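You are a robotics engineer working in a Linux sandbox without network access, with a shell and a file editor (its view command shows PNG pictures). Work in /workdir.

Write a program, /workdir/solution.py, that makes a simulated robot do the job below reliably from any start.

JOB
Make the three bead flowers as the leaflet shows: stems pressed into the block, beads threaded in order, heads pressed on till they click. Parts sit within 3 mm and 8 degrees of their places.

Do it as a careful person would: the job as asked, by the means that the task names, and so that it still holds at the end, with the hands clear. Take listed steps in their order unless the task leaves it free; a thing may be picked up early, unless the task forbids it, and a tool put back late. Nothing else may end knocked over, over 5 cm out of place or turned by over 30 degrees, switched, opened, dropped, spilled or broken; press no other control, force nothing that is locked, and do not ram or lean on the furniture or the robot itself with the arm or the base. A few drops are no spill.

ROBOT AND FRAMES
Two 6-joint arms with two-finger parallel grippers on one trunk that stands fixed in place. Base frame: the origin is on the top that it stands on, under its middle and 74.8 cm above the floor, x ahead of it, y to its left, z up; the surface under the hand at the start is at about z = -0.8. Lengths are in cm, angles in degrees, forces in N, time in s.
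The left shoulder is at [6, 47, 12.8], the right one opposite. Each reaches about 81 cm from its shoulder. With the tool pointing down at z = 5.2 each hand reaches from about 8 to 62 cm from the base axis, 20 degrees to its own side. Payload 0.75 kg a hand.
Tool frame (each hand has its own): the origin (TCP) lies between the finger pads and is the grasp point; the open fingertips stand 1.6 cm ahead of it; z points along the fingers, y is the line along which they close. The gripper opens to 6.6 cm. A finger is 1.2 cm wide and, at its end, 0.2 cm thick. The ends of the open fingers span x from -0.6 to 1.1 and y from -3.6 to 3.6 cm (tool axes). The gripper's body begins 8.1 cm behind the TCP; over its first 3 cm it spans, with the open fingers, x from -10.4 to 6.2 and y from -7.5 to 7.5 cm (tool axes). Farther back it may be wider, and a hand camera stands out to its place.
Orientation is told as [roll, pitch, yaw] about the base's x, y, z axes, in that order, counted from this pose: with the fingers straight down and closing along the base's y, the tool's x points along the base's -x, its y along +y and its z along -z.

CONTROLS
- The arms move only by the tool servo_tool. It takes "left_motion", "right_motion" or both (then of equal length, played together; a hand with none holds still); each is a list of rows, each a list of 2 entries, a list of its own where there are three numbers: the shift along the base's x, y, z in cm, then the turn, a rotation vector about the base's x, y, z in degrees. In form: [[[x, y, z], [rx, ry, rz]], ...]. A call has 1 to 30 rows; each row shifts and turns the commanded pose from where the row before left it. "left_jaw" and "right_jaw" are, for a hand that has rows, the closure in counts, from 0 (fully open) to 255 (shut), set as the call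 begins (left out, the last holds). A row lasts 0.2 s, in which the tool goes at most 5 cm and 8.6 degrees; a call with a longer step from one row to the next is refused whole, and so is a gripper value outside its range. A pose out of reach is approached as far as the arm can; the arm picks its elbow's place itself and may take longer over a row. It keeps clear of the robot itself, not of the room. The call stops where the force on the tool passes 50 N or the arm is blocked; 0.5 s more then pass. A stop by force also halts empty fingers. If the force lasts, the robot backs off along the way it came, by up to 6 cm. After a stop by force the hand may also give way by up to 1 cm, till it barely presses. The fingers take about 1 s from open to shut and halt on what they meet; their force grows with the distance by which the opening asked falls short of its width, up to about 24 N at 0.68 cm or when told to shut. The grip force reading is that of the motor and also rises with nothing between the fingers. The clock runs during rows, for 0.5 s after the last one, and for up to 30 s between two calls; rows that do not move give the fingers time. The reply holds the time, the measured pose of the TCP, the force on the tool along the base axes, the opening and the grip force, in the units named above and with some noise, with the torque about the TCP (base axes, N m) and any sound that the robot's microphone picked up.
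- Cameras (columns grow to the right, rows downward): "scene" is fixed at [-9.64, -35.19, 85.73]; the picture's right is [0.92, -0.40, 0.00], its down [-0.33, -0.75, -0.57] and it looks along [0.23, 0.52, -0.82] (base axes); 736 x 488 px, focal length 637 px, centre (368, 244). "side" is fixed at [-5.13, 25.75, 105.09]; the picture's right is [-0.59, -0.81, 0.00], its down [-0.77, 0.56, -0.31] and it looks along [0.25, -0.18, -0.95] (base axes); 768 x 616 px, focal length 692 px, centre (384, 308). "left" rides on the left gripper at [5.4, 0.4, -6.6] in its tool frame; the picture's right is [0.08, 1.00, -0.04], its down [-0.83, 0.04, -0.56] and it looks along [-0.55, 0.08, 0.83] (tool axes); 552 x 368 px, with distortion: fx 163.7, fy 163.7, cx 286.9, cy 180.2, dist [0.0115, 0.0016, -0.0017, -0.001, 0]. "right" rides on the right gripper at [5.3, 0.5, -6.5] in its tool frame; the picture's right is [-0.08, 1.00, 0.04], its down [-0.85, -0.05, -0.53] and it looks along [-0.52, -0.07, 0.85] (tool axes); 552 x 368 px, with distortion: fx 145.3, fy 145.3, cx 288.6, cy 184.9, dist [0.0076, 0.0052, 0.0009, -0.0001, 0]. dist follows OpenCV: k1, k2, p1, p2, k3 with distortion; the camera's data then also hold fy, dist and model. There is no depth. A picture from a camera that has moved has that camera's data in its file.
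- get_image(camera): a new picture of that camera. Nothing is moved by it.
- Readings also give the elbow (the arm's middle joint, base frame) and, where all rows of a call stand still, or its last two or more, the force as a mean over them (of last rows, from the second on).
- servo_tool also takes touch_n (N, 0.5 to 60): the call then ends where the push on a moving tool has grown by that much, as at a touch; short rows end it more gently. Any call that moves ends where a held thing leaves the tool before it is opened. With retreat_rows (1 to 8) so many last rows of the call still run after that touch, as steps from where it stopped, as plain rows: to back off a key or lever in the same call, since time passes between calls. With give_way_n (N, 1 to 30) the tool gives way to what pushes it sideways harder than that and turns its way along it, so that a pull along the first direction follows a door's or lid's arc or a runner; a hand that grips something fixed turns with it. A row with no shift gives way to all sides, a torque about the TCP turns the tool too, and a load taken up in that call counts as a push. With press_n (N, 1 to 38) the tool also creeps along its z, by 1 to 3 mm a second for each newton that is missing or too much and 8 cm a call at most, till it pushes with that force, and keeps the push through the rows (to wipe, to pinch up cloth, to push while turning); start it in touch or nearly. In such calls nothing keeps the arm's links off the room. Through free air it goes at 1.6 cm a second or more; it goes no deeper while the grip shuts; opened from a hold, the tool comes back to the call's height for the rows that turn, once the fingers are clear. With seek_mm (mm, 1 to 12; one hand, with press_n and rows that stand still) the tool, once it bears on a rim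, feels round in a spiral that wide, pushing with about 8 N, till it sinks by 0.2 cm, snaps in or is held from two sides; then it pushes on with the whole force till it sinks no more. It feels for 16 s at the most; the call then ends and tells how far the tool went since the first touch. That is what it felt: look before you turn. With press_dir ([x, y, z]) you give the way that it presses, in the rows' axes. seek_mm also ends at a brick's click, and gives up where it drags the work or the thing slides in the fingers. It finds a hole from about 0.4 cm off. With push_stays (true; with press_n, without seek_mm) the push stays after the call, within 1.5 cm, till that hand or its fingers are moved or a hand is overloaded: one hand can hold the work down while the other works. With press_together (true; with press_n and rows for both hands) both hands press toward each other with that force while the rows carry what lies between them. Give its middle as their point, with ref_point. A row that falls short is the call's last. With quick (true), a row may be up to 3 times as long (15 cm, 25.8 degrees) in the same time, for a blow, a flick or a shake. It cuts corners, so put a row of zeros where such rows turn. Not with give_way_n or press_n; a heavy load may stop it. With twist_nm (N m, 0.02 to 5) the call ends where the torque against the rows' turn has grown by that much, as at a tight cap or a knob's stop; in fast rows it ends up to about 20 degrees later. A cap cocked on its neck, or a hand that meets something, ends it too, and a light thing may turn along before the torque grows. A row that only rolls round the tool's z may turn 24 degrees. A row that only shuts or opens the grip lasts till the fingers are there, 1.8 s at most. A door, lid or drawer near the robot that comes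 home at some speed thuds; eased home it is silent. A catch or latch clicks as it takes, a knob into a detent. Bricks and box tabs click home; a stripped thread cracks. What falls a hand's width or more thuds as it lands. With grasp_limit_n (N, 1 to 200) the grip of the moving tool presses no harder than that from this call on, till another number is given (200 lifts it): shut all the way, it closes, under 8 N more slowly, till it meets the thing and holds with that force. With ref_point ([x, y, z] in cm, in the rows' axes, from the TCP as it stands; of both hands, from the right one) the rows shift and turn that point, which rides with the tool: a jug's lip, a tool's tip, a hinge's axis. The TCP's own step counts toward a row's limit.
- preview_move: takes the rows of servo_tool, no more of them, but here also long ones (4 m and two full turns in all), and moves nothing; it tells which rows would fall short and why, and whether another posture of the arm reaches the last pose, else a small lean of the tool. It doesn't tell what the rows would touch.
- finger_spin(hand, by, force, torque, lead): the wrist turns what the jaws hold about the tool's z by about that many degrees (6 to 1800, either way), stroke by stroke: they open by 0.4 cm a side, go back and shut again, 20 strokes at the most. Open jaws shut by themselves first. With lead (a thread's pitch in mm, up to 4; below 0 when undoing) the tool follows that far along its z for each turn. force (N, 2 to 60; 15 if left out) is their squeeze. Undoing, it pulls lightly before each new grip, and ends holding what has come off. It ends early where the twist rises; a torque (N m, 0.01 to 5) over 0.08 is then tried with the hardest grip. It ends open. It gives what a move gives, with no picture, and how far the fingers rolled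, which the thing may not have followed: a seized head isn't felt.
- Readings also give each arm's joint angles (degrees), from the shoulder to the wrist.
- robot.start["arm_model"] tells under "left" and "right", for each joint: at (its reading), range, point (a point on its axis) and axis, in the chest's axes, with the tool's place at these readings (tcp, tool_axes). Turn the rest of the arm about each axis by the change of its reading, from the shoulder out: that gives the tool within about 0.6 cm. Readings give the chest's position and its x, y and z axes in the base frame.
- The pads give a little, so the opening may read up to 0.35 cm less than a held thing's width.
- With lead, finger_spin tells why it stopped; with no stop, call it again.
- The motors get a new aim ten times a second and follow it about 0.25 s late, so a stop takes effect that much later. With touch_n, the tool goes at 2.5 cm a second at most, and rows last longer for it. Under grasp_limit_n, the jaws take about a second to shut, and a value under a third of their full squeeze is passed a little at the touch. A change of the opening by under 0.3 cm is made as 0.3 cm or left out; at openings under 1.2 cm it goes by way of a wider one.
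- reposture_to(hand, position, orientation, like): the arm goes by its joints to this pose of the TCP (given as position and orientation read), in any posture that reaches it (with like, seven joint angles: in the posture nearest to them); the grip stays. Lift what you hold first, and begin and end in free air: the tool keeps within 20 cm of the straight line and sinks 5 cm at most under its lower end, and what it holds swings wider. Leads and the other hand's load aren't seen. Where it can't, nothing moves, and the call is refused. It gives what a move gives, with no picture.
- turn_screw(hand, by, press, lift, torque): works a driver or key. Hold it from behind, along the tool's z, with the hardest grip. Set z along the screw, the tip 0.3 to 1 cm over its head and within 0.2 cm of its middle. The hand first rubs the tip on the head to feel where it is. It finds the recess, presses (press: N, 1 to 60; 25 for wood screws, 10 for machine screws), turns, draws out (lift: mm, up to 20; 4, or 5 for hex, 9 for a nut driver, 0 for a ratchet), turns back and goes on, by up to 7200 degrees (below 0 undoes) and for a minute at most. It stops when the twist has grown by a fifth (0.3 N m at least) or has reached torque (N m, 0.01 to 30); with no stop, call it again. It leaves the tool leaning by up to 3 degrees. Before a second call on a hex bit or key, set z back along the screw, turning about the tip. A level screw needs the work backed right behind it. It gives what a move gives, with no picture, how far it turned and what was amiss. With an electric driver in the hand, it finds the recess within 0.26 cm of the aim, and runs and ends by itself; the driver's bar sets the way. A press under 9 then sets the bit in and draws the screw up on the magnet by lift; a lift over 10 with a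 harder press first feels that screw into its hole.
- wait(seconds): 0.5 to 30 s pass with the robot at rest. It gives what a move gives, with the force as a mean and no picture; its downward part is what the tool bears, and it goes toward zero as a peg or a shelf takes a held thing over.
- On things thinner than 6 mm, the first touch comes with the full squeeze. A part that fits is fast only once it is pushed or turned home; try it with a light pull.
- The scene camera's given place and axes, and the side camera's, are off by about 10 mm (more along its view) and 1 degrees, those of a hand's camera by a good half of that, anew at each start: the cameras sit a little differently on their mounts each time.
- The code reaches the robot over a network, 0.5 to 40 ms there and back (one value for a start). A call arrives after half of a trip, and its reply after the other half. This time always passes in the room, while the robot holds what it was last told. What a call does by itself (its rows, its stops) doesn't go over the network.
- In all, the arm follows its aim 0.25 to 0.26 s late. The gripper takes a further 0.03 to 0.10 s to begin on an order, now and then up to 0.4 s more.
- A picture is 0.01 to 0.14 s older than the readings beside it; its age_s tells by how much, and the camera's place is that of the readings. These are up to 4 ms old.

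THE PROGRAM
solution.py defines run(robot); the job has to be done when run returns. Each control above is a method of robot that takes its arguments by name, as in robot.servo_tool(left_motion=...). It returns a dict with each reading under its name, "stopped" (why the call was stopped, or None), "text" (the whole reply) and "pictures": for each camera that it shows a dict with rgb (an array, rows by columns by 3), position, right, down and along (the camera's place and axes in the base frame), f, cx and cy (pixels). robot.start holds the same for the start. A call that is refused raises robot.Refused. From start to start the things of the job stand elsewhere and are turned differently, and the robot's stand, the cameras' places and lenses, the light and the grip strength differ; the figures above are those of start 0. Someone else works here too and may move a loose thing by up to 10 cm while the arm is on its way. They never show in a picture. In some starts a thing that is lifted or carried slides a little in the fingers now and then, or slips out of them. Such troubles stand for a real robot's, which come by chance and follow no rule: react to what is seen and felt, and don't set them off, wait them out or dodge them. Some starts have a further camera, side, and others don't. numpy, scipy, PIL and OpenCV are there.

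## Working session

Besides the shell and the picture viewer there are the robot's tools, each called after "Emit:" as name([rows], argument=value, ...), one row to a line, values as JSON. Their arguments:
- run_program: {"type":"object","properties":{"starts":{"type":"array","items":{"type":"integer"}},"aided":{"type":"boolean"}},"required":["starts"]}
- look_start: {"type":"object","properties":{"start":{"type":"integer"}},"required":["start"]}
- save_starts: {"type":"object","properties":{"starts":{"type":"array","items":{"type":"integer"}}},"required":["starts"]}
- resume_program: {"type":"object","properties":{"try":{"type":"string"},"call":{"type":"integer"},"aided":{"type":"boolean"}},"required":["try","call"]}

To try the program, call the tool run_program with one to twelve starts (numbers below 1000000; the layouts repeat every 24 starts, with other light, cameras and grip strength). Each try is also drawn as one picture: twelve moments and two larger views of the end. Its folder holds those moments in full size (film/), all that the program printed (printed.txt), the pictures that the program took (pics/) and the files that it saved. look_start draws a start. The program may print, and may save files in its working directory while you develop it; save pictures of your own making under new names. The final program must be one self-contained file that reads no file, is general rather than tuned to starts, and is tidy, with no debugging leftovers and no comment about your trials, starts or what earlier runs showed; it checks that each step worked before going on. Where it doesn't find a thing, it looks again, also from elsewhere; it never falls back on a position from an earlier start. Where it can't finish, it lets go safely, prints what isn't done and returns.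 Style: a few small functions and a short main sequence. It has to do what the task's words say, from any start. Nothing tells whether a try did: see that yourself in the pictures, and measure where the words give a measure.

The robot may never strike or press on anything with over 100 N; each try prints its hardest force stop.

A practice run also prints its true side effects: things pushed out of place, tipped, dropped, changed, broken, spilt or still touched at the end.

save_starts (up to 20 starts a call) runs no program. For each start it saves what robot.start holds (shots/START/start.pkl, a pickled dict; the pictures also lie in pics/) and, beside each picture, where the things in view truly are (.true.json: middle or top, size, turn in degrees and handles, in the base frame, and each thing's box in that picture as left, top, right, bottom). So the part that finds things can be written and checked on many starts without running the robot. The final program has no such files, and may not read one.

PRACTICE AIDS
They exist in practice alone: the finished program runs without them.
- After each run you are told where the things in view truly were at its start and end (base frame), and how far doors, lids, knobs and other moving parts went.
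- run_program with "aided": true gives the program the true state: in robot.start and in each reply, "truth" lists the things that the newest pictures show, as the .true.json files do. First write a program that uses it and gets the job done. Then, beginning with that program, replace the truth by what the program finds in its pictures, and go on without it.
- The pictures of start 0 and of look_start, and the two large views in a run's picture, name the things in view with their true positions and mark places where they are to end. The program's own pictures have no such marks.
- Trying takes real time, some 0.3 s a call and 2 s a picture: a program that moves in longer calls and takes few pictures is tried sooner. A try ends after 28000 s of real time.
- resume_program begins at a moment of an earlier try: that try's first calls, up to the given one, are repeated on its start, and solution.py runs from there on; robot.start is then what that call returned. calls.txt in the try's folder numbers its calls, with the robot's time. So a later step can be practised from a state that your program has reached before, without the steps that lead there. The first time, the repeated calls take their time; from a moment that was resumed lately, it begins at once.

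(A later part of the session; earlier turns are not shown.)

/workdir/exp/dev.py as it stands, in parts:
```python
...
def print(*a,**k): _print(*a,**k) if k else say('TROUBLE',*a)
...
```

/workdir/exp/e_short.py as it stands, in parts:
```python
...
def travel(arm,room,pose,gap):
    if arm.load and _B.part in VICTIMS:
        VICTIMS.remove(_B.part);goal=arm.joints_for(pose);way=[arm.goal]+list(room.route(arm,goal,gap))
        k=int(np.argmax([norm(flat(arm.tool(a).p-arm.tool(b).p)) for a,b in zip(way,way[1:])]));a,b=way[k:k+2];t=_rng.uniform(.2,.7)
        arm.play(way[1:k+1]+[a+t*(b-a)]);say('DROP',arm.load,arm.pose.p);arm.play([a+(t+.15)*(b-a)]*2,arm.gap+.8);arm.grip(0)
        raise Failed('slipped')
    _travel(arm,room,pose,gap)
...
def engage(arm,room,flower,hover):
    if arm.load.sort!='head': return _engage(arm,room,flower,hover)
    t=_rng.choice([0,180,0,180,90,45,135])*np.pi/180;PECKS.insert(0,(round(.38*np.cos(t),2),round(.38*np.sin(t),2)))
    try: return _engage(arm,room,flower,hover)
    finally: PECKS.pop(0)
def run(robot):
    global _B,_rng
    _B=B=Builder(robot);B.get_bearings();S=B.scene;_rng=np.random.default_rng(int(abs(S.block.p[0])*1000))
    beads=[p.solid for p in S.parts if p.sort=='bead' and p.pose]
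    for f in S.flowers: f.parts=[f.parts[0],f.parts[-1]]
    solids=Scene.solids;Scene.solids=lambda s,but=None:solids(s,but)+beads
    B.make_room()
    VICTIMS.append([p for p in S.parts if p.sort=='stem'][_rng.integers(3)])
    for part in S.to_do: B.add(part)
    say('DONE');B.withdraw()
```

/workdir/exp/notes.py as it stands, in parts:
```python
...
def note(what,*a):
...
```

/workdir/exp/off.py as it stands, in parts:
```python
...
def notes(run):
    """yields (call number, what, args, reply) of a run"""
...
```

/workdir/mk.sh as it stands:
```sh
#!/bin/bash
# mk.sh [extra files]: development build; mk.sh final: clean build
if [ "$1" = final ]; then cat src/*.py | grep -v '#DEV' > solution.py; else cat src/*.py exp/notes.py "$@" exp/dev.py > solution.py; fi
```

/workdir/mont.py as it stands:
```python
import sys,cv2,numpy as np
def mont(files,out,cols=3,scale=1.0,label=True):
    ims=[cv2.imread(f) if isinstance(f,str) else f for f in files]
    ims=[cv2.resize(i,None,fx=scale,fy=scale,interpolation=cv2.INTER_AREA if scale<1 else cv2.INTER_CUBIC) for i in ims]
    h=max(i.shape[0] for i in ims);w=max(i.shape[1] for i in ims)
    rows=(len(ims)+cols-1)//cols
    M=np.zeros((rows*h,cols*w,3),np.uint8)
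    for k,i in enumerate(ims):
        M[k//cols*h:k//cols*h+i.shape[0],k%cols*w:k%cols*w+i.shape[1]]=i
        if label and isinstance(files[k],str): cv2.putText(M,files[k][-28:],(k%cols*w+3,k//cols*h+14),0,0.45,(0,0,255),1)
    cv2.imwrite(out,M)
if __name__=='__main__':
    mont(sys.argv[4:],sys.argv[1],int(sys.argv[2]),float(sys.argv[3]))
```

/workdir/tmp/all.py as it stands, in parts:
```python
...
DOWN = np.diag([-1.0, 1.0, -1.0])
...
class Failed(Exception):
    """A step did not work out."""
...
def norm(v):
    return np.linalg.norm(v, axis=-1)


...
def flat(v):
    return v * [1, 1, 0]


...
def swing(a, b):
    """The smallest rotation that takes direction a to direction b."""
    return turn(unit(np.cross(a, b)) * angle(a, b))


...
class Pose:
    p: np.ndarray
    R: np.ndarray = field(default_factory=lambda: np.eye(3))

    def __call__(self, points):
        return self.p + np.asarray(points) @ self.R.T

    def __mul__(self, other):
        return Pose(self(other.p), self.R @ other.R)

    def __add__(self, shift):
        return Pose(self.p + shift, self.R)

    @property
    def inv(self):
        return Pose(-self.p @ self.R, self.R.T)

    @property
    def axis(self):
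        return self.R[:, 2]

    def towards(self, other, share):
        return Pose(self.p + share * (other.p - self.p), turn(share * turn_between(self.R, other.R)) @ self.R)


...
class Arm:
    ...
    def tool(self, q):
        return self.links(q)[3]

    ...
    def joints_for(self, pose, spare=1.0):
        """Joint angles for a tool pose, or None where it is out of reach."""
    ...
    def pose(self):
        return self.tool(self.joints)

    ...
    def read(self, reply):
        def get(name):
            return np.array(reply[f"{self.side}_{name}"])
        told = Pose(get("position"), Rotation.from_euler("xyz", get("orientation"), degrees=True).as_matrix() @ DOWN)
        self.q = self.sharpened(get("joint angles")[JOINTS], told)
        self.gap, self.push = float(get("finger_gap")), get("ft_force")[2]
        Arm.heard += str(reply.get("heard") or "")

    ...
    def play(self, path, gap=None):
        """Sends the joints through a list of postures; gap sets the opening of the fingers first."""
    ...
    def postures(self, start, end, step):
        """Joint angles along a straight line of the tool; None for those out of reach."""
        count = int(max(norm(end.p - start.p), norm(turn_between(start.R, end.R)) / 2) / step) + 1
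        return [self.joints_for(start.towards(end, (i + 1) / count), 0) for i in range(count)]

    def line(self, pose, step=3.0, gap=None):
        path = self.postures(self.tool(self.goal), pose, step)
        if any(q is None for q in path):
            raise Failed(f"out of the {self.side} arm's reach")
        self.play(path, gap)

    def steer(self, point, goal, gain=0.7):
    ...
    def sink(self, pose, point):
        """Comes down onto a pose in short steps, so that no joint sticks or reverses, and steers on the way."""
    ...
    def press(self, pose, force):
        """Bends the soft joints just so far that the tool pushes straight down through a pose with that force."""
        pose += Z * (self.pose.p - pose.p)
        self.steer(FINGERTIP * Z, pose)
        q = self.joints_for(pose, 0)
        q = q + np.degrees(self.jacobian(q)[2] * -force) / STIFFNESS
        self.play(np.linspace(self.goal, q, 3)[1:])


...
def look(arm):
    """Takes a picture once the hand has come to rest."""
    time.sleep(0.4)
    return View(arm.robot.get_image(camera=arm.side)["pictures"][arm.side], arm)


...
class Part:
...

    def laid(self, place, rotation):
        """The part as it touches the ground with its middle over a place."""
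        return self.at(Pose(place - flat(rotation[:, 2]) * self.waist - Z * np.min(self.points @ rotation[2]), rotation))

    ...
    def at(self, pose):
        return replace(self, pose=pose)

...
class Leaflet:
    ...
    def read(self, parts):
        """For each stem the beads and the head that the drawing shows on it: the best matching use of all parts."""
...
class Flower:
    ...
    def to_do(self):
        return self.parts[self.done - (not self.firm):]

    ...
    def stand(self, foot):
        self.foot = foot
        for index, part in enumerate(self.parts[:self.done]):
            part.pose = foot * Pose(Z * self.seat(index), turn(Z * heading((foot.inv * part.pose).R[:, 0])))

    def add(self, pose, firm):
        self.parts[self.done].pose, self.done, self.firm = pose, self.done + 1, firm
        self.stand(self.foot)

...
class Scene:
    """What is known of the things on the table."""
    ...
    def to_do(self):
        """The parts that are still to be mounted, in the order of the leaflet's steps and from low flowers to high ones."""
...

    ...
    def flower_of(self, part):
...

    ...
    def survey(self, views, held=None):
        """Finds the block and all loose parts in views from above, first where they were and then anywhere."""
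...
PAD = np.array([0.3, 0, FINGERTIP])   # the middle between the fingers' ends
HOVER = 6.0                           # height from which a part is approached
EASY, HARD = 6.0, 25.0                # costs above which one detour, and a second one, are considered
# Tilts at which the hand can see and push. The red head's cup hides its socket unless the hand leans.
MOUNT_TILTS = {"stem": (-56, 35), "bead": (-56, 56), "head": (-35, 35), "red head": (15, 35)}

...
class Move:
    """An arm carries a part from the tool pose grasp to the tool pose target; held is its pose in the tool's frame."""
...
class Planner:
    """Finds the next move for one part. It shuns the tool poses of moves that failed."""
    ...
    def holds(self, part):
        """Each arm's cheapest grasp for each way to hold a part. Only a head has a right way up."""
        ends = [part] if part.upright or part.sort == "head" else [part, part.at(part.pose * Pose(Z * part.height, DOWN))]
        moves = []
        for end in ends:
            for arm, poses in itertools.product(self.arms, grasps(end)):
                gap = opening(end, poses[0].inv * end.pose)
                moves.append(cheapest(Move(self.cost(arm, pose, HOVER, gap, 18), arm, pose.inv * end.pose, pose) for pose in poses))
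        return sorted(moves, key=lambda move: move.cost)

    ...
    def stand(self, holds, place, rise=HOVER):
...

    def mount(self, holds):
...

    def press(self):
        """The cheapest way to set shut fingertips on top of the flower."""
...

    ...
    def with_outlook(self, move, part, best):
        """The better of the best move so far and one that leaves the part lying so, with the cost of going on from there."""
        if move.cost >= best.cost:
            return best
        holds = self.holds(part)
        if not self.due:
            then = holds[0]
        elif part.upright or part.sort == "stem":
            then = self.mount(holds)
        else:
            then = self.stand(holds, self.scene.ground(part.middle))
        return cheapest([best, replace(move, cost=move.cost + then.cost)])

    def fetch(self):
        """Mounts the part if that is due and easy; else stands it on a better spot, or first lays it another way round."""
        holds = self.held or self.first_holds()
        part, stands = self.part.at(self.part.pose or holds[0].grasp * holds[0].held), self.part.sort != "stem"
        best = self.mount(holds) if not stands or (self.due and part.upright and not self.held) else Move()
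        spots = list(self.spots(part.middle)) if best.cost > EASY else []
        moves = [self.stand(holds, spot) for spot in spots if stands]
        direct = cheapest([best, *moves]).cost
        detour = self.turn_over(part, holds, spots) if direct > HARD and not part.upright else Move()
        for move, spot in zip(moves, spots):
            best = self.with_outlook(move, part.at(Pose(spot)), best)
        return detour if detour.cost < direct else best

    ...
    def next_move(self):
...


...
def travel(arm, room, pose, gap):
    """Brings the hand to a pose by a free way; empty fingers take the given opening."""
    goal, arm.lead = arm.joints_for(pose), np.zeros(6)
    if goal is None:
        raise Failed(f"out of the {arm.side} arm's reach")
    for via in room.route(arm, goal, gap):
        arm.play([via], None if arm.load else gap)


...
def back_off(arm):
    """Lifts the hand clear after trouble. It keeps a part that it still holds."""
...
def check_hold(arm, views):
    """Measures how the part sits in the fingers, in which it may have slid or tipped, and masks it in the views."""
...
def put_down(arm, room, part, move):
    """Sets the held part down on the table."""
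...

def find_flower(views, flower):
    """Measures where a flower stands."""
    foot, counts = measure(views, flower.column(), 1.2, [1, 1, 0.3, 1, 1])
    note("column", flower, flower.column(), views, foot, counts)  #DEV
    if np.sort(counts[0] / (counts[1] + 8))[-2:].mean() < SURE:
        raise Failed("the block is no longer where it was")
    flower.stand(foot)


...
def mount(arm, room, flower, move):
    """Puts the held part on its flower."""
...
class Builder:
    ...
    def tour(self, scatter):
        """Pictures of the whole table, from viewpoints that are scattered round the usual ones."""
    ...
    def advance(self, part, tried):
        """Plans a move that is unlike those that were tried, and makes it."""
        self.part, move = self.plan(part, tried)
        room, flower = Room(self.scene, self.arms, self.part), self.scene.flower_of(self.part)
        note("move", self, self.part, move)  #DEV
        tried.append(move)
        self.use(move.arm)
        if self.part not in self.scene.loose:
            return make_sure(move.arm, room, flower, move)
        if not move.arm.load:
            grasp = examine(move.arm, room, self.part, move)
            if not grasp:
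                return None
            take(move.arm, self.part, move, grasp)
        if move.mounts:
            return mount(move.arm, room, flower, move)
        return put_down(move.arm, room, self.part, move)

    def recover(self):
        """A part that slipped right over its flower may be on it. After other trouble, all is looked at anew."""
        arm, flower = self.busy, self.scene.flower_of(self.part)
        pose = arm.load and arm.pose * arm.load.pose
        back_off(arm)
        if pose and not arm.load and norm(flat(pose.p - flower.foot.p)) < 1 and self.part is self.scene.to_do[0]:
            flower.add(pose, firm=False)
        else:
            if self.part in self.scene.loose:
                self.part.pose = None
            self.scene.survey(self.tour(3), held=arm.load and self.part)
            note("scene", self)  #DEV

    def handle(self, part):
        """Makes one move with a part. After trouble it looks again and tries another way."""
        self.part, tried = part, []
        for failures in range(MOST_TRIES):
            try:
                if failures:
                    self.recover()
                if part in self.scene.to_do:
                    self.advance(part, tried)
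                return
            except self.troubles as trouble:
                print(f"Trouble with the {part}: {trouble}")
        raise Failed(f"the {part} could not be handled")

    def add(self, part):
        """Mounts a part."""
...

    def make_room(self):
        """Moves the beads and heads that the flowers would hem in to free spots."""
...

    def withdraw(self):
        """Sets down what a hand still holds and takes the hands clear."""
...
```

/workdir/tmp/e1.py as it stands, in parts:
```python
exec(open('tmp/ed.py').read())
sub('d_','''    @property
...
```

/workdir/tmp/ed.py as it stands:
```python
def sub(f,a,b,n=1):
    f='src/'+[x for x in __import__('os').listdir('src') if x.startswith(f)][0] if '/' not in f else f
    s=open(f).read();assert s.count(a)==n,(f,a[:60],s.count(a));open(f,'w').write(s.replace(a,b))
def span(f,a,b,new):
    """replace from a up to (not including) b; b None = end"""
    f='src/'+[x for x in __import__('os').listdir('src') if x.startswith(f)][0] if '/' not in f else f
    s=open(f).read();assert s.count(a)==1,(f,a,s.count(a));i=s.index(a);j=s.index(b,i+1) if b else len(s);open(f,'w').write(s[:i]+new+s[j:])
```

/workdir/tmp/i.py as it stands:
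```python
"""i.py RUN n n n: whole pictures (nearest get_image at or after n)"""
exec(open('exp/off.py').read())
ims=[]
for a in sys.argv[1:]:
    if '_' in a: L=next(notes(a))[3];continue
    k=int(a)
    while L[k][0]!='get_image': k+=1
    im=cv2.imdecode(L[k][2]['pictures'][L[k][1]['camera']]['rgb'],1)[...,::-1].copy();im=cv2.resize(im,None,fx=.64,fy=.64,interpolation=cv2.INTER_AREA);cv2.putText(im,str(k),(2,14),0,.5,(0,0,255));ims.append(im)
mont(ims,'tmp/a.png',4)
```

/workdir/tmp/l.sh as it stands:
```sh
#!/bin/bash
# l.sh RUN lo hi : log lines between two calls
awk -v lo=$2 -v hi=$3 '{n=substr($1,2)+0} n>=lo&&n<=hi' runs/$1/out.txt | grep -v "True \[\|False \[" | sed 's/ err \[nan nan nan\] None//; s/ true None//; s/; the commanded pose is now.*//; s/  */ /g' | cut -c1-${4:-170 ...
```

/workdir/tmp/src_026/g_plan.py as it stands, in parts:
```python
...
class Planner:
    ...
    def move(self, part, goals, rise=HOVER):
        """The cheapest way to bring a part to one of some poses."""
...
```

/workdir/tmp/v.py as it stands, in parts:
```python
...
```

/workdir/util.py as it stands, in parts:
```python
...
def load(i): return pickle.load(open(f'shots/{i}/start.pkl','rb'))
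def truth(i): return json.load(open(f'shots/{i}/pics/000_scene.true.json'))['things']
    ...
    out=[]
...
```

View /workdir/tmp/a.png

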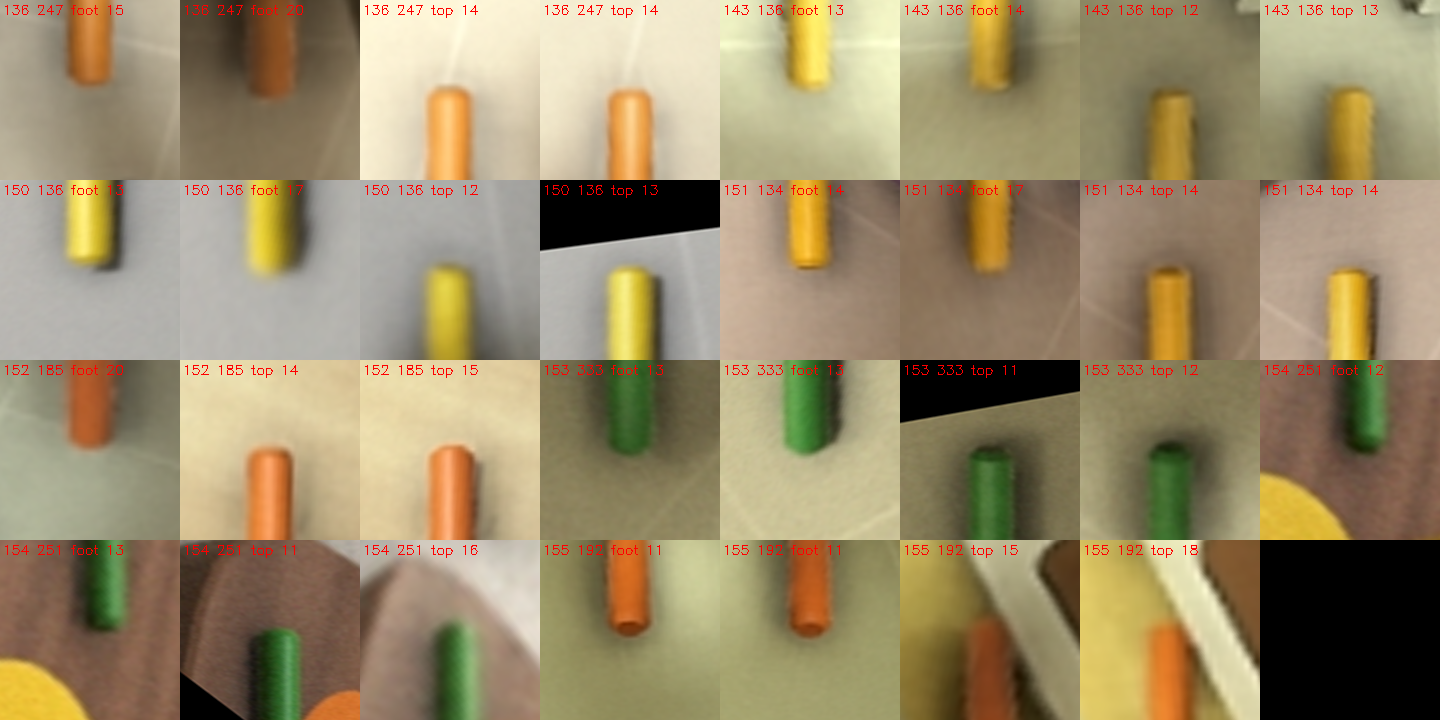

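```bash
cd /workdir && export OMP_NUM_THREADS=1 OPENBLAS_NUM_THREADS=1; for x in "143 152 332" "155 178 266" "151 150 345" "136 496 620"; do set -- $x; echo "== $1"; sh tmp/l.sh 036_start$1 $2 $3 | grep -E "MOVE|column|hold|TROUB|probe|OVER|grip" | cut -c1-150; done; python3 tmp/i.py 036_start143 174 176 178 180 182 184 036_start155 203 205 207 209 211 257
```

```text
== 143
[152 206s] MOVE yellow stem left mount 12.10 [44.28 34.54 1.26] 40 -> [38.94 21.54 8.3 ] -49
[171 227s] grip miss [ 0.28 -0.14 0.3 ] gap 0.49 0.56 push 10.60
[185 245s] hold 6 mid [ 0.03 -0.04 -0. ] turn [-0.2 -0. -0.2] cert 0.91
[185 245s] column [0. 0. 0.] lean [0. 0.] share 0.00 [0. 0.] err
[185 245s] TROUBLE Trouble with the yellow stem: the block is no longer where it was
[232 305s] MOVE yellow stem left mount 5.48 [29.95 45.17 31.94] 0 -> [39.85 23.59 8.3 ] -49
[246 321s] hold 6 mid [-0.07 -0.02 -0.04] turn [ 0.6 -3.6 0.6] cert 0.86 ALT [0.66 0.47 0.6 0.72 0.86 0.69 0.84]
[246 321s] column [0.04 0.01 0.02] lean [-0. 0.] share 0.71 [0.9 0.9] err
[252 325s] OVER (0, 0) col [0. 0.] miss [-0.09 -0. 0.27]
[254 327s] probe -0.06/-1 -0.09/5
[268 339s] hold 6 mid [ 0.03 0. -0.02] turn [0. 0. 0.] cert 0.95
[268 339s] column [-0.02 -0. 0. ] lean [ 0. -0.] share 0.58 [0.9 0. ] err
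[268 339s] TROUBLE Trouble with the yellow stem: the block is no longer where it was
[317 398s] MOVE yellow stem left mount 6.28 [30.1 45.3 32.27] 0 -> [38.13 21.32 8.25] -52
[331 416s] hold 6 mid [ 0. -0. -0.02] turn [0. 0.1 0. ] cert 0.91
[331 416s] column [0. 0. 0.] lean [0. 0.] share 0.00 [0. 0.] err
[331 416s] TROUBLE Trouble with the yellow stem: the block is no longer where it was
== 155
[178 207s] MOVE orange stem left mount 15.95 [43.51 18.34 0.78] 40 -> [29.53 12.52 11.81] -50
[198 238s] grip miss [ 0.25 -0.31 0.28] gap 0.46 0.57 push 8.70
[212 255s] hold 6 mid [ 0.04 0.11 -0.03] turn [ 0.3 -0. 0.3] cert 0.93
[212 255s] column [0. 0. 0.] lean [0. 0.] share 0.00 [0. 0.] err
[212 255s] TROUBLE Trouble with the orange stem: the block is no longer where it was
[251 307s] MOVE orange stem left mount 5.44 [30.02 44.88 35.91] 0 -> [31.47 13.97 11.75] -48
[265 322s] hold 6 mid [-0.01 -0. -0.03] turn [-0.1 0.1 -0.1] cert 0.95
[265 322s] column [0. 0. 0.] lean [0. 0.] share 0.00 [0. 0.] err
[265 322s] TROUBLE Trouble with the orange stem: the block is no longer where it was
== 151
[150 216s] MOVE yellow stem right mount 12.50 [12.33 12.89 1.01] 40 -> [25.61 6.01 7.73] -50
[170 241s] grip miss [ 0.1 0.48 -0.03] gap 0.44 0.53 push 1.70
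[185 258s] hold 6 mid [-0.04 -0.42 -0.1 ] turn [-0.8 0.4 -1. ] cert 0.60
[185 258s] column [-0.25 0.28 0.01] lean [0. 0.] share 0.30 [0.5 0. ] err
[185 258s] TROUBLE Trouble with the yellow stem: the block is no longer where it was
[235 324s] MOVE yellow stem right mount 6.47 [ 29.32 -39.54 32.28] 2 -> [27.21 4.77 7.58] -50
[248 342s] hold 6 mid [-0. -0.01 -0.02] turn [-0. 0.1 -0. ] cert 0.60
[248 342s] column [-0.14 -0.25 -0.05] lean [-0. 0.] share 0.43 [0.6 0. ] err
[248 342s] TROUBLE Trouble with the yellow stem: the block is no longer where it was
[294 402s] MOVE yellow stem right mount 6.58 [ 31.18 -35.11 31.18] 6 -> [27.94 5.31 7.54] -50
[307 419s] hold 6 mid [-0. 0. -0.01] turn [0. 0.1 0. ] cert 0.60
[307 419s] column [ 0.07 -0.4 -0.01] lean [ 0. -0.] share 0.56 [0.8 0.4] err
[313 424s] OVER (0, 0) col [-0. 0.] miss [ 0.02 -0.04 0.42]
[320 430s] probe 0.04/0 -0.22/0 -0.57/0 -0.82/1 -1.21/0 -1.50/0 -1.77/-0
[323 433s] MOVE yellow stem left shift 0.75 PRESS -> [27.07 5.35 10.96] 0
[331 444s] column [-0.12 0.35 0.12] lean [0. 0.1] share 0.89 [0.9 0.8]
[341 454s] MOVE orange stem left mount 2.59 [48.81 34.65 10.77] 10 -> [39.87 3.05 11.26] 10
== 136
[496 633s] MOVE orange stem left mount 14.16 [8.31 9.97 0.24] 45 -> [33.35 19.82 12.06] -44
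[516 665s] grip miss [ 0.26 -0.14 0.36] gap 0.51 0.60 push 9.60
[531 683s] hold 6 mid [-0.1 -0.22 -0.06] turn [ 1. -6.9 0.8] cert 0.89 ALT [0.4 0.36 0.49 0.32 0.88 0.25 0.89]
[531 683s] column [0.06 0.05 0.03] lean [-0. 0.] share 0.40 [0.4 0.9] err
[531 683s] TROUBLE Trouble with the orange stem: the block is no longer where it was
[574 737s] MOVE orange stem left mount 5.75 [29.94 44.99 36.52] 0 -> [31.7 18.66 12.02] -50
[588 754s] hold 6 mid [-0.03 -0.02 -0.06] turn [-0.1 0.2 -0.1] cert 0.87
[588 754s] column [ 0.03 -0.03 0.03] lean [ 0. -0.] share 0.76 [0.9 0.5] err
[594 758s] OVER (0, 0) col [0.01 0.03] miss [0.05 0.07 0.35]
[597 761s] probe -0.04/0 -0.15/3 -0.16/6
[611 772s] hold 6 mid [ 0.04 0.01 -0.02] turn [ 0. -0. 0.] cert 0.91
[611 772s] column [ 0.01 0.01 -0.03] lean [ 0. -0.] share 0.76 [0.9 0. ] err
[617 777s] OVER (-0.1, 0) col [-0.01 0.01] miss [-0.04 0. 0.36]
[619 779s] probe -0.02/0 -0.09/5
```

View /workdir/tmp/a.png

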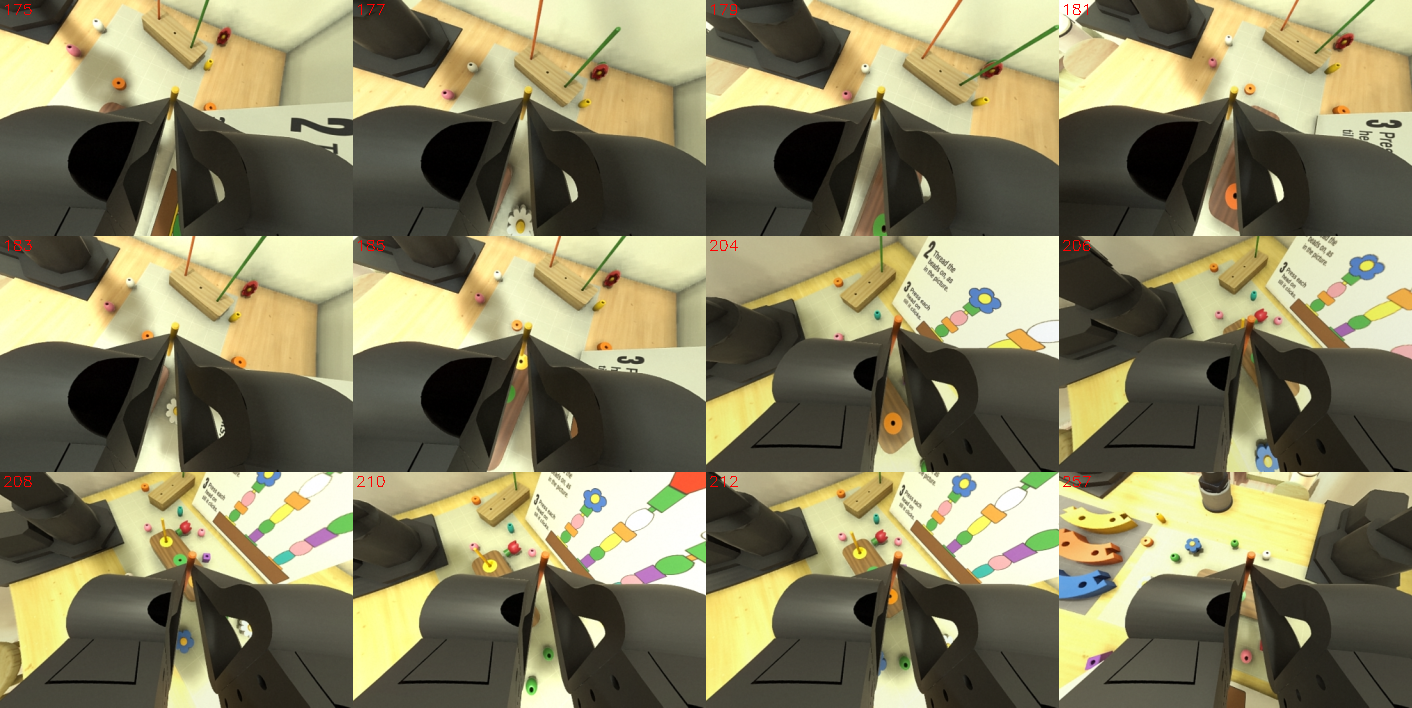

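```bash
cd /workdir && export OMP_NUM_THREADS=1 OPENBLAS_NUM_THREADS=1; python3 tmp/v.py 036_start136 588:hold:2.5:1 594:over:3 597:blocked:3 617:over:3 && cp tmp/a.png tmp/b1.png && python3 tmp/v.py 036_start143 246:hold:2.5:1 252:over:3 254:blocked:3 && cp tmp/a.png tmp/b2.png && python3 tmp/v.py 036_start150 186:hold:2.5:1 192:over:3 && python3 - <<'E'
import cv2,numpy as np
I=[cv2.imread(f'/workdir/tmp/{n}.png') for n in('b1','b2','a')];T=[i[:,k*240:k*240+240] for i,n in zip(I,(4,3,2)) for k in range(n)]+[np.zeros((240,240,3),np.uint8)]
cv2.imwrite('/workdir/tmp/a.png',np.vstack([np.hstack(T[:5]),np.hstack(T[5:])]))
E
python3 -c "
from util import *
print(truth(0)[13])"; grep -h -E "DROP|stem \[.*\] [789][0-9]\." runs/036_*/out.txt | awk '/DROP/{print;n=0;next} n<1{print;n++}'
```

```text
{'name': 'short stem', 'centre': [45.5, 41.3, 4.4], 'size': [0.6, 0.6, 9.1], 'yaw': -24.0, 'tilt': 0, 'foot_top_z': [-0.2, 9.0], 'box': [471, 76, 479, 107]}
[126 148s] DROP orange stem [36.98 42.57 18.66]
[176 205s]    orange stem [21.57 39.22 -0.83] 89.36 0.97 0.72
[68 93s] DROP yellow stem [43.45 32.69 14.58]
[122 157s]    yellow stem [43.48 32.73  0.05] 91.18 0.96 0.61
[68 98s] DROP yellow stem [38.75 42.96 16.17]
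[122 163s]    yellow stem [49.05 38.66 -0.1 ] 88.10 0.97 0.73
[68 101s] DROP yellow stem [37.21 16.94 13.67]
[120 168s]    yellow stem [37.53 17.9  -0.21] 90.36 0.98 0.83
[121 152s] DROP orange stem [36.09 34.39 18.67]
[171 216s]    orange stem [33.9  37.06 -0.15] 91.69 0.98 0.80
[198 214s] DROP green stem [35.19 42.29 19.48]
[250 279s]    green stem [32.89 37.67 -0.31] 90.83 0.88 0.39
[183 205s] DROP green stem [36.52 26.9  24.59]
[237 272s]    green stem [32.97 22.93  2.68] 89.49 0.91 0.80
[124 144s] DROP orange stem [41.25 30.27 18.01]
[178 207s]    orange stem [43.18 16.87 -0.32] 90.48 0.97 0.70
```

View /workdir/tmp/a.png

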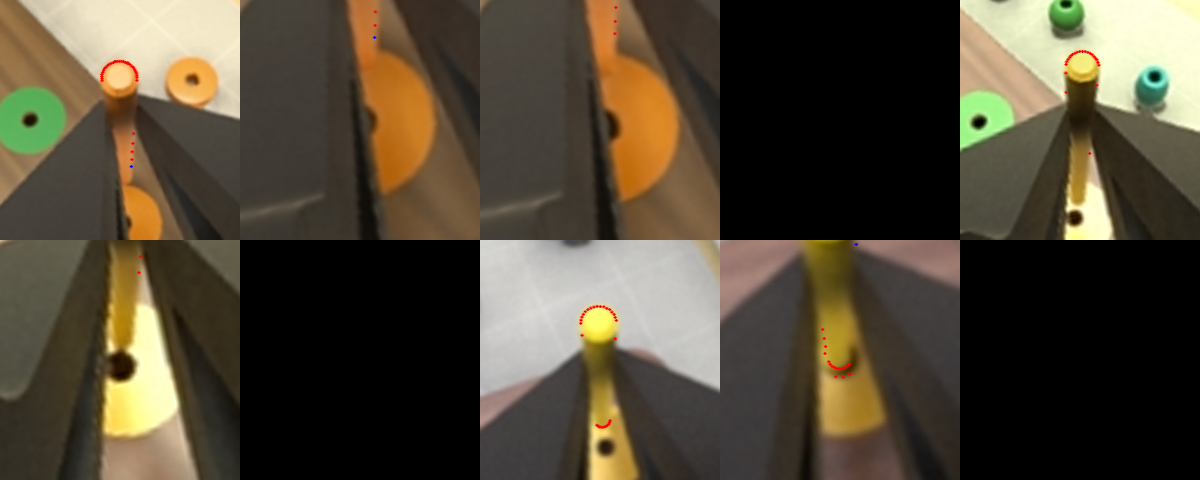

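```bash
cd /workdir && export OMP_NUM_THREADS=1 OPENBLAS_NUM_THREADS=1; cat > tmp/st2.py <<'E'
exec(open('exp/off.py').read())
for r in sorted(glob.glob('runs/%s*'%sys.argv[1])):
    T=open(r+'/out.txt').read();m=re.search(r'\[(\d+) \S+ DROP (\w+ \w+) (.*)',T);print(r,m[2],m[3],'noclick',T.count('did not click'),'snaps',T.count('snap'));k=0
    for n,w,get,L in notes(r):
        if w=='move' and n>int(m[1]) and k<4:
            _,p,mv=get()
            if str(p)==m[2] and mv.grasp and p.pose:
                k+=1;a,b=mv.grasp*mv.held,mv.target*mv.held;print('   ',n,'foot',a.p.round(1),'top',a(Z*p.height).round(1),'->',b.p.round(1),b(Z*p.height).round(1))
E
python3 tmp/st2.py 036_start15; grep -E "snap|MOVE|TROUB" runs/036_start154/out.txt | tail -22 | cut -c1-150
```

```text
runs/036_start150 yellow stem [38.75 42.96 16.17] noclick 5 snaps 3
    122 foot [49.  38.7 -0.1] top [40.2 42.4  0.2] -> [35.1 27.6 -0.1] [38.8 36.4  0.2]
    152 foot [35.1 27.6 -0.1] top [38.8 36.4  0.2] -> [36.2 14.2  0.6] [36.2 14.2 10.3]
runs/036_start151 yellow stem [37.21 16.94 13.67] noclick 0 snaps 6
    120 foot [37.5 17.9 -0.2] top [33.8 25.6 -0.3] -> [14.7 19.8 -0.2] [11.9 11.7 -0.3]
    150 foot [14.7 19.8 -0.2] top [11.9 11.7 -0.2] -> [26.8  6.   0.4] [26.8  6.   9. ]
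runs/036_start152 orange stem [36.09 34.39 18.67] noclick 5 snaps 4
    171 foot [33.9 37.1 -0.1] top [20.8 33.7 -0.5] -> [-3.  13.7  0.2] [10.1 17.  -0.2]
    202 foot [10.1 17.  -0.2] top [-3.1 13.8  0.2] -> [18.8 22.5  0.6] [18.8 22.5 14.1]
runs/036_start153 green stem [35.19 42.29 19.48] noclick 0 snaps 2
    250 foot [32.9 37.7 -0.3] top [21.4 47.  -0.5] -> [36.7 60.6 -0.2] [38.2 45.9 -0.4]
    319 foot [32.9 37.7 -0.3] top [21.4 47.  -0.7] -> [44.8 32.5 -0.1] [33.3 41.9 -0.4]
    386 foot [32.9 37.7 -0.4] top [21.4 47.  -0.6] -> [27.  30.7 -0.2] [36.4 42.2 -0.4]
    453 foot [32.9 37.7 -0.3] top [21.4 47.  -0.6] -> [28.2 56.  -0. ] [39.7 46.6 -0.4]
runs/036_start154 green stem [36.52 26.9  24.59] noclick 0 snaps 6
    237 foot [31.3 10.   2.8] top [39.4 20.6  2.7] -> [32.4 18.9  0.3] [32.4 18.9 13.6]
    309 foot [31.3 10.   2.9] top [39.3 20.7  2.6] -> [32.4 18.8  0.3] [32.4 18.8 13.6]
    381 foot [32.2 22.8  2.7] top [36.3 10.1  2.7] -> [32.4 18.8  0.3] [32.4 18.8 13.6]
    392 foot [32.9 23.3  2.7] top [32.6 10.   2.9] -> [32.4 18.8  0.3] [32.4 18.8 13.6]
runs/036_start155 orange stem [41.25 30.27 18.01] noclick 0 snaps 1
    178 foot [46.  29.4 -0.4] top [43.2 16.9 -0.3] -> [30.1 13.5  0.4] [30.1 13.5 13.3]
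[1409 1579s] TROUBLE Trouble with the green stem: the green stem does not go on
[1453 1638s] MOVE green stem right mount 12.73 [ 32.05 -38.25  35.54] -4 -> [32.72 17.52 12.11] -54
[1728 1856s] TROUBLE Trouble with the green stem: the green stem does not go on
[1772 1910s] MOVE green stem right shift 5.09 [ 29.53 -35.2   36.92] -3 -> [10.48  3.34  8.13] -3
[1781 1927s] MOVE green stem left mount 4.20 [11.11  2.38  7.59] -20 -> [32.38 18.9  12.57] 29
[1801 1950s] TROUBLE Trouble with the green stem: the fingers have no good hold of the green stem
[1851 2011s] MOVE green stem right mount 15.01 [11.04  0.44  0.65] 40 -> [32.27 17.61 12.31] -51
[1927 2089s] MOVE green stem left shift 0.75 PRESS -> [32.4  18.42 15.57] 0
[1935 2099s] TROUBLE Trouble with the green stem: the green stem is not on its flower
[1983 2160s] MOVE green stem left shift 52.37 [42.55  9.48  0.74] 20 -> [21.57  6.11  0.87] 20
[2014 2202s] MOVE green stem left mount 12.62 [21.22  5.44  0.93] 40 -> [33.63 19.23 12.28] -51
[2050 2241s] TROUBLE Trouble with the green stem: the block is no longer where it was
[2087 2290s] MOVE green stem left mount 6.37 [29.91 45.09 36.38] 0 -> [33.31 20.15 12.3 ] -51
[2117 2319s] MOVE green stem left shift 0.75 PRESS -> [32.66 18.57 15.59] 0
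[2135 2337s]    !! ['heard: snap']
[2137 2339s] MOVE blue head left mount 1.56 [32.95 34.58  2.27] 0 -> [34.48 25.06 10.63] 0
[2188 2383s]    !! ['heard: snap']
[2191 2386s] MOVE white head left mount 1.50 [32.77  2.42  2.52] 0 -> [30.92 11.98 13.92] 0
[2242 2434s]    !! ['heard: snap']
[2245 2438s] MOVE red head left shift 16.20 [49.37 39.88  1.62] -30 -> [10.91 17.51  3.01] 53
[2272 2473s] MOVE red head left mount 3.51 [11.02 18.1   3.16] 20 -> [32.47 18.82 16.24] 20
[2322 2519s]    !! ['heard: snap']
```

```bash
cd /workdir && export OMP_NUM_THREADS=1 OPENBLAS_NUM_THREADS=1 && python3 - <<'E'
exec(open('tmp/ed.py').read())
sub('d_','''    def laid(self, place, rotation):''','''    @property
    def flipped(self):
        return self.at(self.pose * Pose(Z * self.height, DOWN))

    def laid(self, place, rotation):''')
sub('g_','{"stem": (-56, 35),','{"stem": (-25, 35),')
sub('g_','''Only a head has a right way up."""
        ends = [part] if part.upright or part.sort == "head" else [part, part.at(part.pose * Pose(Z * part.height, DOWN))]''',
'''A bead may go either way up."""
        ends = [part, part.flipped] if part.sort == "bead" and not part.upright else [part]''')
sub('g_','elif part.upright or part.sort == "stem":','elif part.upright:')
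span('g_','        part, stands = self.part.at(','        direct = cheapest','''        part, stem = self.part.at(self.part.pose or holds[0].grasp * holds[0].held), self.part.sort == "stem"
        best = self.mount(holds) if stem or (self.due and part.upright and not self.held) else Move()
        spots = list(self.spots(part.middle)) if best.cost >= (np.inf if stem else EASY) else []
        moves = [self.stand(holds, spot) for spot in spots]
''')
sub('h_','''def find_flower(views, flower):''','''def straighten(arm, room, move):
    """Presses a stem's foot on the table and rights the hand about the grip, so that the stem pivots in the fingers."""
    travel(arm, room, move.target + HOVER * Z, arm.gap)
    arm.sink(move.target, PAD)
    pivot = Pose(arm.load.middle)
    leaning = move.target * pivot
    upright = Pose(leaning.p, swing(leaning.axis, -Z) @ leaning.R)
    for done in np.linspace(0, 1, 15):
        arm.press(leaning.towards(upright, done) * pivot.inv, 5)
        say("      right", done, arm.push, (arm.pose * pivot).p - leaning.p, arm.gap)  #DEV
    arm.load.pose = pivot * upright.inv * move.target * move.held
    note("righted", arm, [look(arm)])  #DEV
    arm.line(upright * pivot.inv + HOVER * Z, 2)
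    check_hold(arm, [look(arm)])


def find_flower(views, flower):''')
sub('i_','''        return put_down(move.arm, room, self.part, move)
''','''        if self.part.sort == "stem" and self.part.at(move.target * move.held).upright:
            return straighten(move.arm, room, move)
        return put_down(move.arm, room, self.part, move)
''')
span('i_','    def recover(self):','    def handle(','''    def recover(self):
        """A part that slipped right over its flower may be on it. After other trouble, all is looked at anew."""
        arm, part, flower = self.busy, self.part, self.scene.flower_of(self.part)
        held, was = arm.load, arm.pose * arm.load.pose if arm.load else part.pose or flower.foot
        back_off(arm)
        if held and not arm.load and norm(flat(was.p - flower.foot.p)) < 1 and part is self.scene.to_do[0]:
            flower.add(was, firm=False)
            return
        if part in self.scene.loose:
            part.pose = None
        self.scene.survey(self.tour(3), held=arm.load and part)
        if part.sort == "stem" and part.pose and not part.upright:   # its ends look alike, but it topples over its foot
            part.pose = min(part.pose, part.flipped.pose, key=lambda pose: norm(flat(pose.p - was.p)))
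        note("scene", self)  #DEV

''')
E
./mk.sh exp/e_short.py; cat > tmp/st3.py <<'E'
exec(open('exp/off.py').read())
say=note=lambda *a:None
for r in sorted(glob.glob('runs/036*')):
    T=open(r+'/out.txt').read();m=re.search(r'\[(\d+) \S+ DROP (\w+ \w+) (.*)',T)
    for n,w,get,L in notes(r):
        if w=='move' and n>int(m[1]):
            B,p,mv=get();S=B.scene;p=next(x for x in S.parts if str(x)==m[2])
            for pose in(p.pose,p.flipped.pose):
                p.pose=pose;t=time.time();mv=Planner(S,B.arms,p).next_move();tl=lambda g:round(np.degrees(np.arcsin(-g.R[2,0])))
                print(r[-3:],'%.1f'%mv.cost,*([mv.arm.side,mv.grasp.p.round(),tl(mv.grasp),mv.target.p.round(),tl(mv.target),p.at(mv.target*mv.held).upright] if mv.arm else []),'%.0fs'%(time.time()-t))
            break
E
python3 tmp/st3.py
```

```text
136 25.2 left [33. 42. -0.] -40 [43. 23. 11.] 49 True 1s
136 19.8 left [24. 40.  0.] 10 [19. 22. 10.] -81 True 1s
143 14.7 left [50. 32.  1.] -10 [32. 33.  1.] -10 False 4s
143 11.9 left [45. 33.  1.] 30 [32. 33.  7.] -59 True 1s
150 14.4 left [42. 42.  1.] -20 [35. 41.  8.] 68 True 1s
150 13.9 left [47. 39.  1.] 0 [37. 39.  1.] 0 False 4s
151 22.7 left [34. 24.  1.] -10 [19. 22.  7.] 80 True 1s
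151 13.1 left [37. 19.  1.] 30 [23. 19.  7.] -60 True 1s
152 21.1 left [24. 34.  0.] -20 [43. 37.  1.] -20 False 4s
152 12.9 left [32. 37.  0.] -30 [32. 35. 12.] 58 True 1s
153 29.5 left [23. 46.  1.] 10 [34. 40. 12.] -81 True 4s
153 13.1 left [32. 39.  0.] -30 [34. 39. 13.] 59 True 1s
154 56.5 left [32. 11.  4.] -30 [20. 16. 12.] 59 True 6s
154 59.3 left [33. 21.  4.] 10 [22. 21.  1.] 10 False 5s
155 inf 0s
155 14.4 left [44. 19.  1.] 30 [12. 18. 11.] -60 True 1s
```

```bash
cd /workdir && python3 - <<'E'
exec(open('tmp/ed.py').read())
sub('a_','''        q = self.joints_for(pose, 0)
        q = q + np''','''        q = self.reachable([self.joints_for(pose, 0)])[0]
        q = q + np''')
sub('a_','''    def line(self, pose, step=3.0, gap=None):
        path = self.postures(self.tool(self.goal), pose, step)
        if any(q is None for q in path):
            raise Failed(f"out of the {self.side} arm's reach")
        self.play(path, gap)
''','''    def reachable(self, path):
        if any(q is None for q in path):
            raise Failed(f"out of the {self.side} arm's reach")
        return path

    def line(self, pose, step=3.0):
        self.play(self.reachable(self.postures(self.tool(self.goal), pose, step)))
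''')
sub('h_','''    goal, arm.lead = arm.joints_for(pose), np.zeros(6)
    if goal is None:
        raise Failed(f"out of the {arm.side} arm's reach")
''','''    goal, arm.lead = arm.reachable([arm.joints_for(pose)])[0], np.zeros(6)
''')
sub('exp/e_short.py',"if arm.load.sort!='head'","if str(arm.load)!='red head'")
sub('exp/e_short.py','''    VICTIMS.append([p for p in S.parts if p.sort=='stem'][_rng.integers(3)])
    for part in S.to_do: B.add(part)
''','''    VICTIMS.extend([p for p in S.parts if p.sort=='stem'][i] for i in _rng.permutation(3)[:2])
    for part in S.to_do:
        f=S.flower_of(part)
        try:
            if part in S.to_do: B.add(part)
        except B.troubles as e:
            say('GIVEUP',e);B.withdraw();LOST.append(f)
''')
sub('exp/e_short.py','''    B.make_room()
''','''    LOST=[];todo=Scene.to_do.fget;Scene.to_do=property(lambda s:[p for p in todo(s) if s.flower_of(p) not in LOST])
    B.make_room()
''')
E
grep -n "\.line(" src/*.py | grep -c gap; ./mk.sh exp/e_short.py
```

```text
0
```

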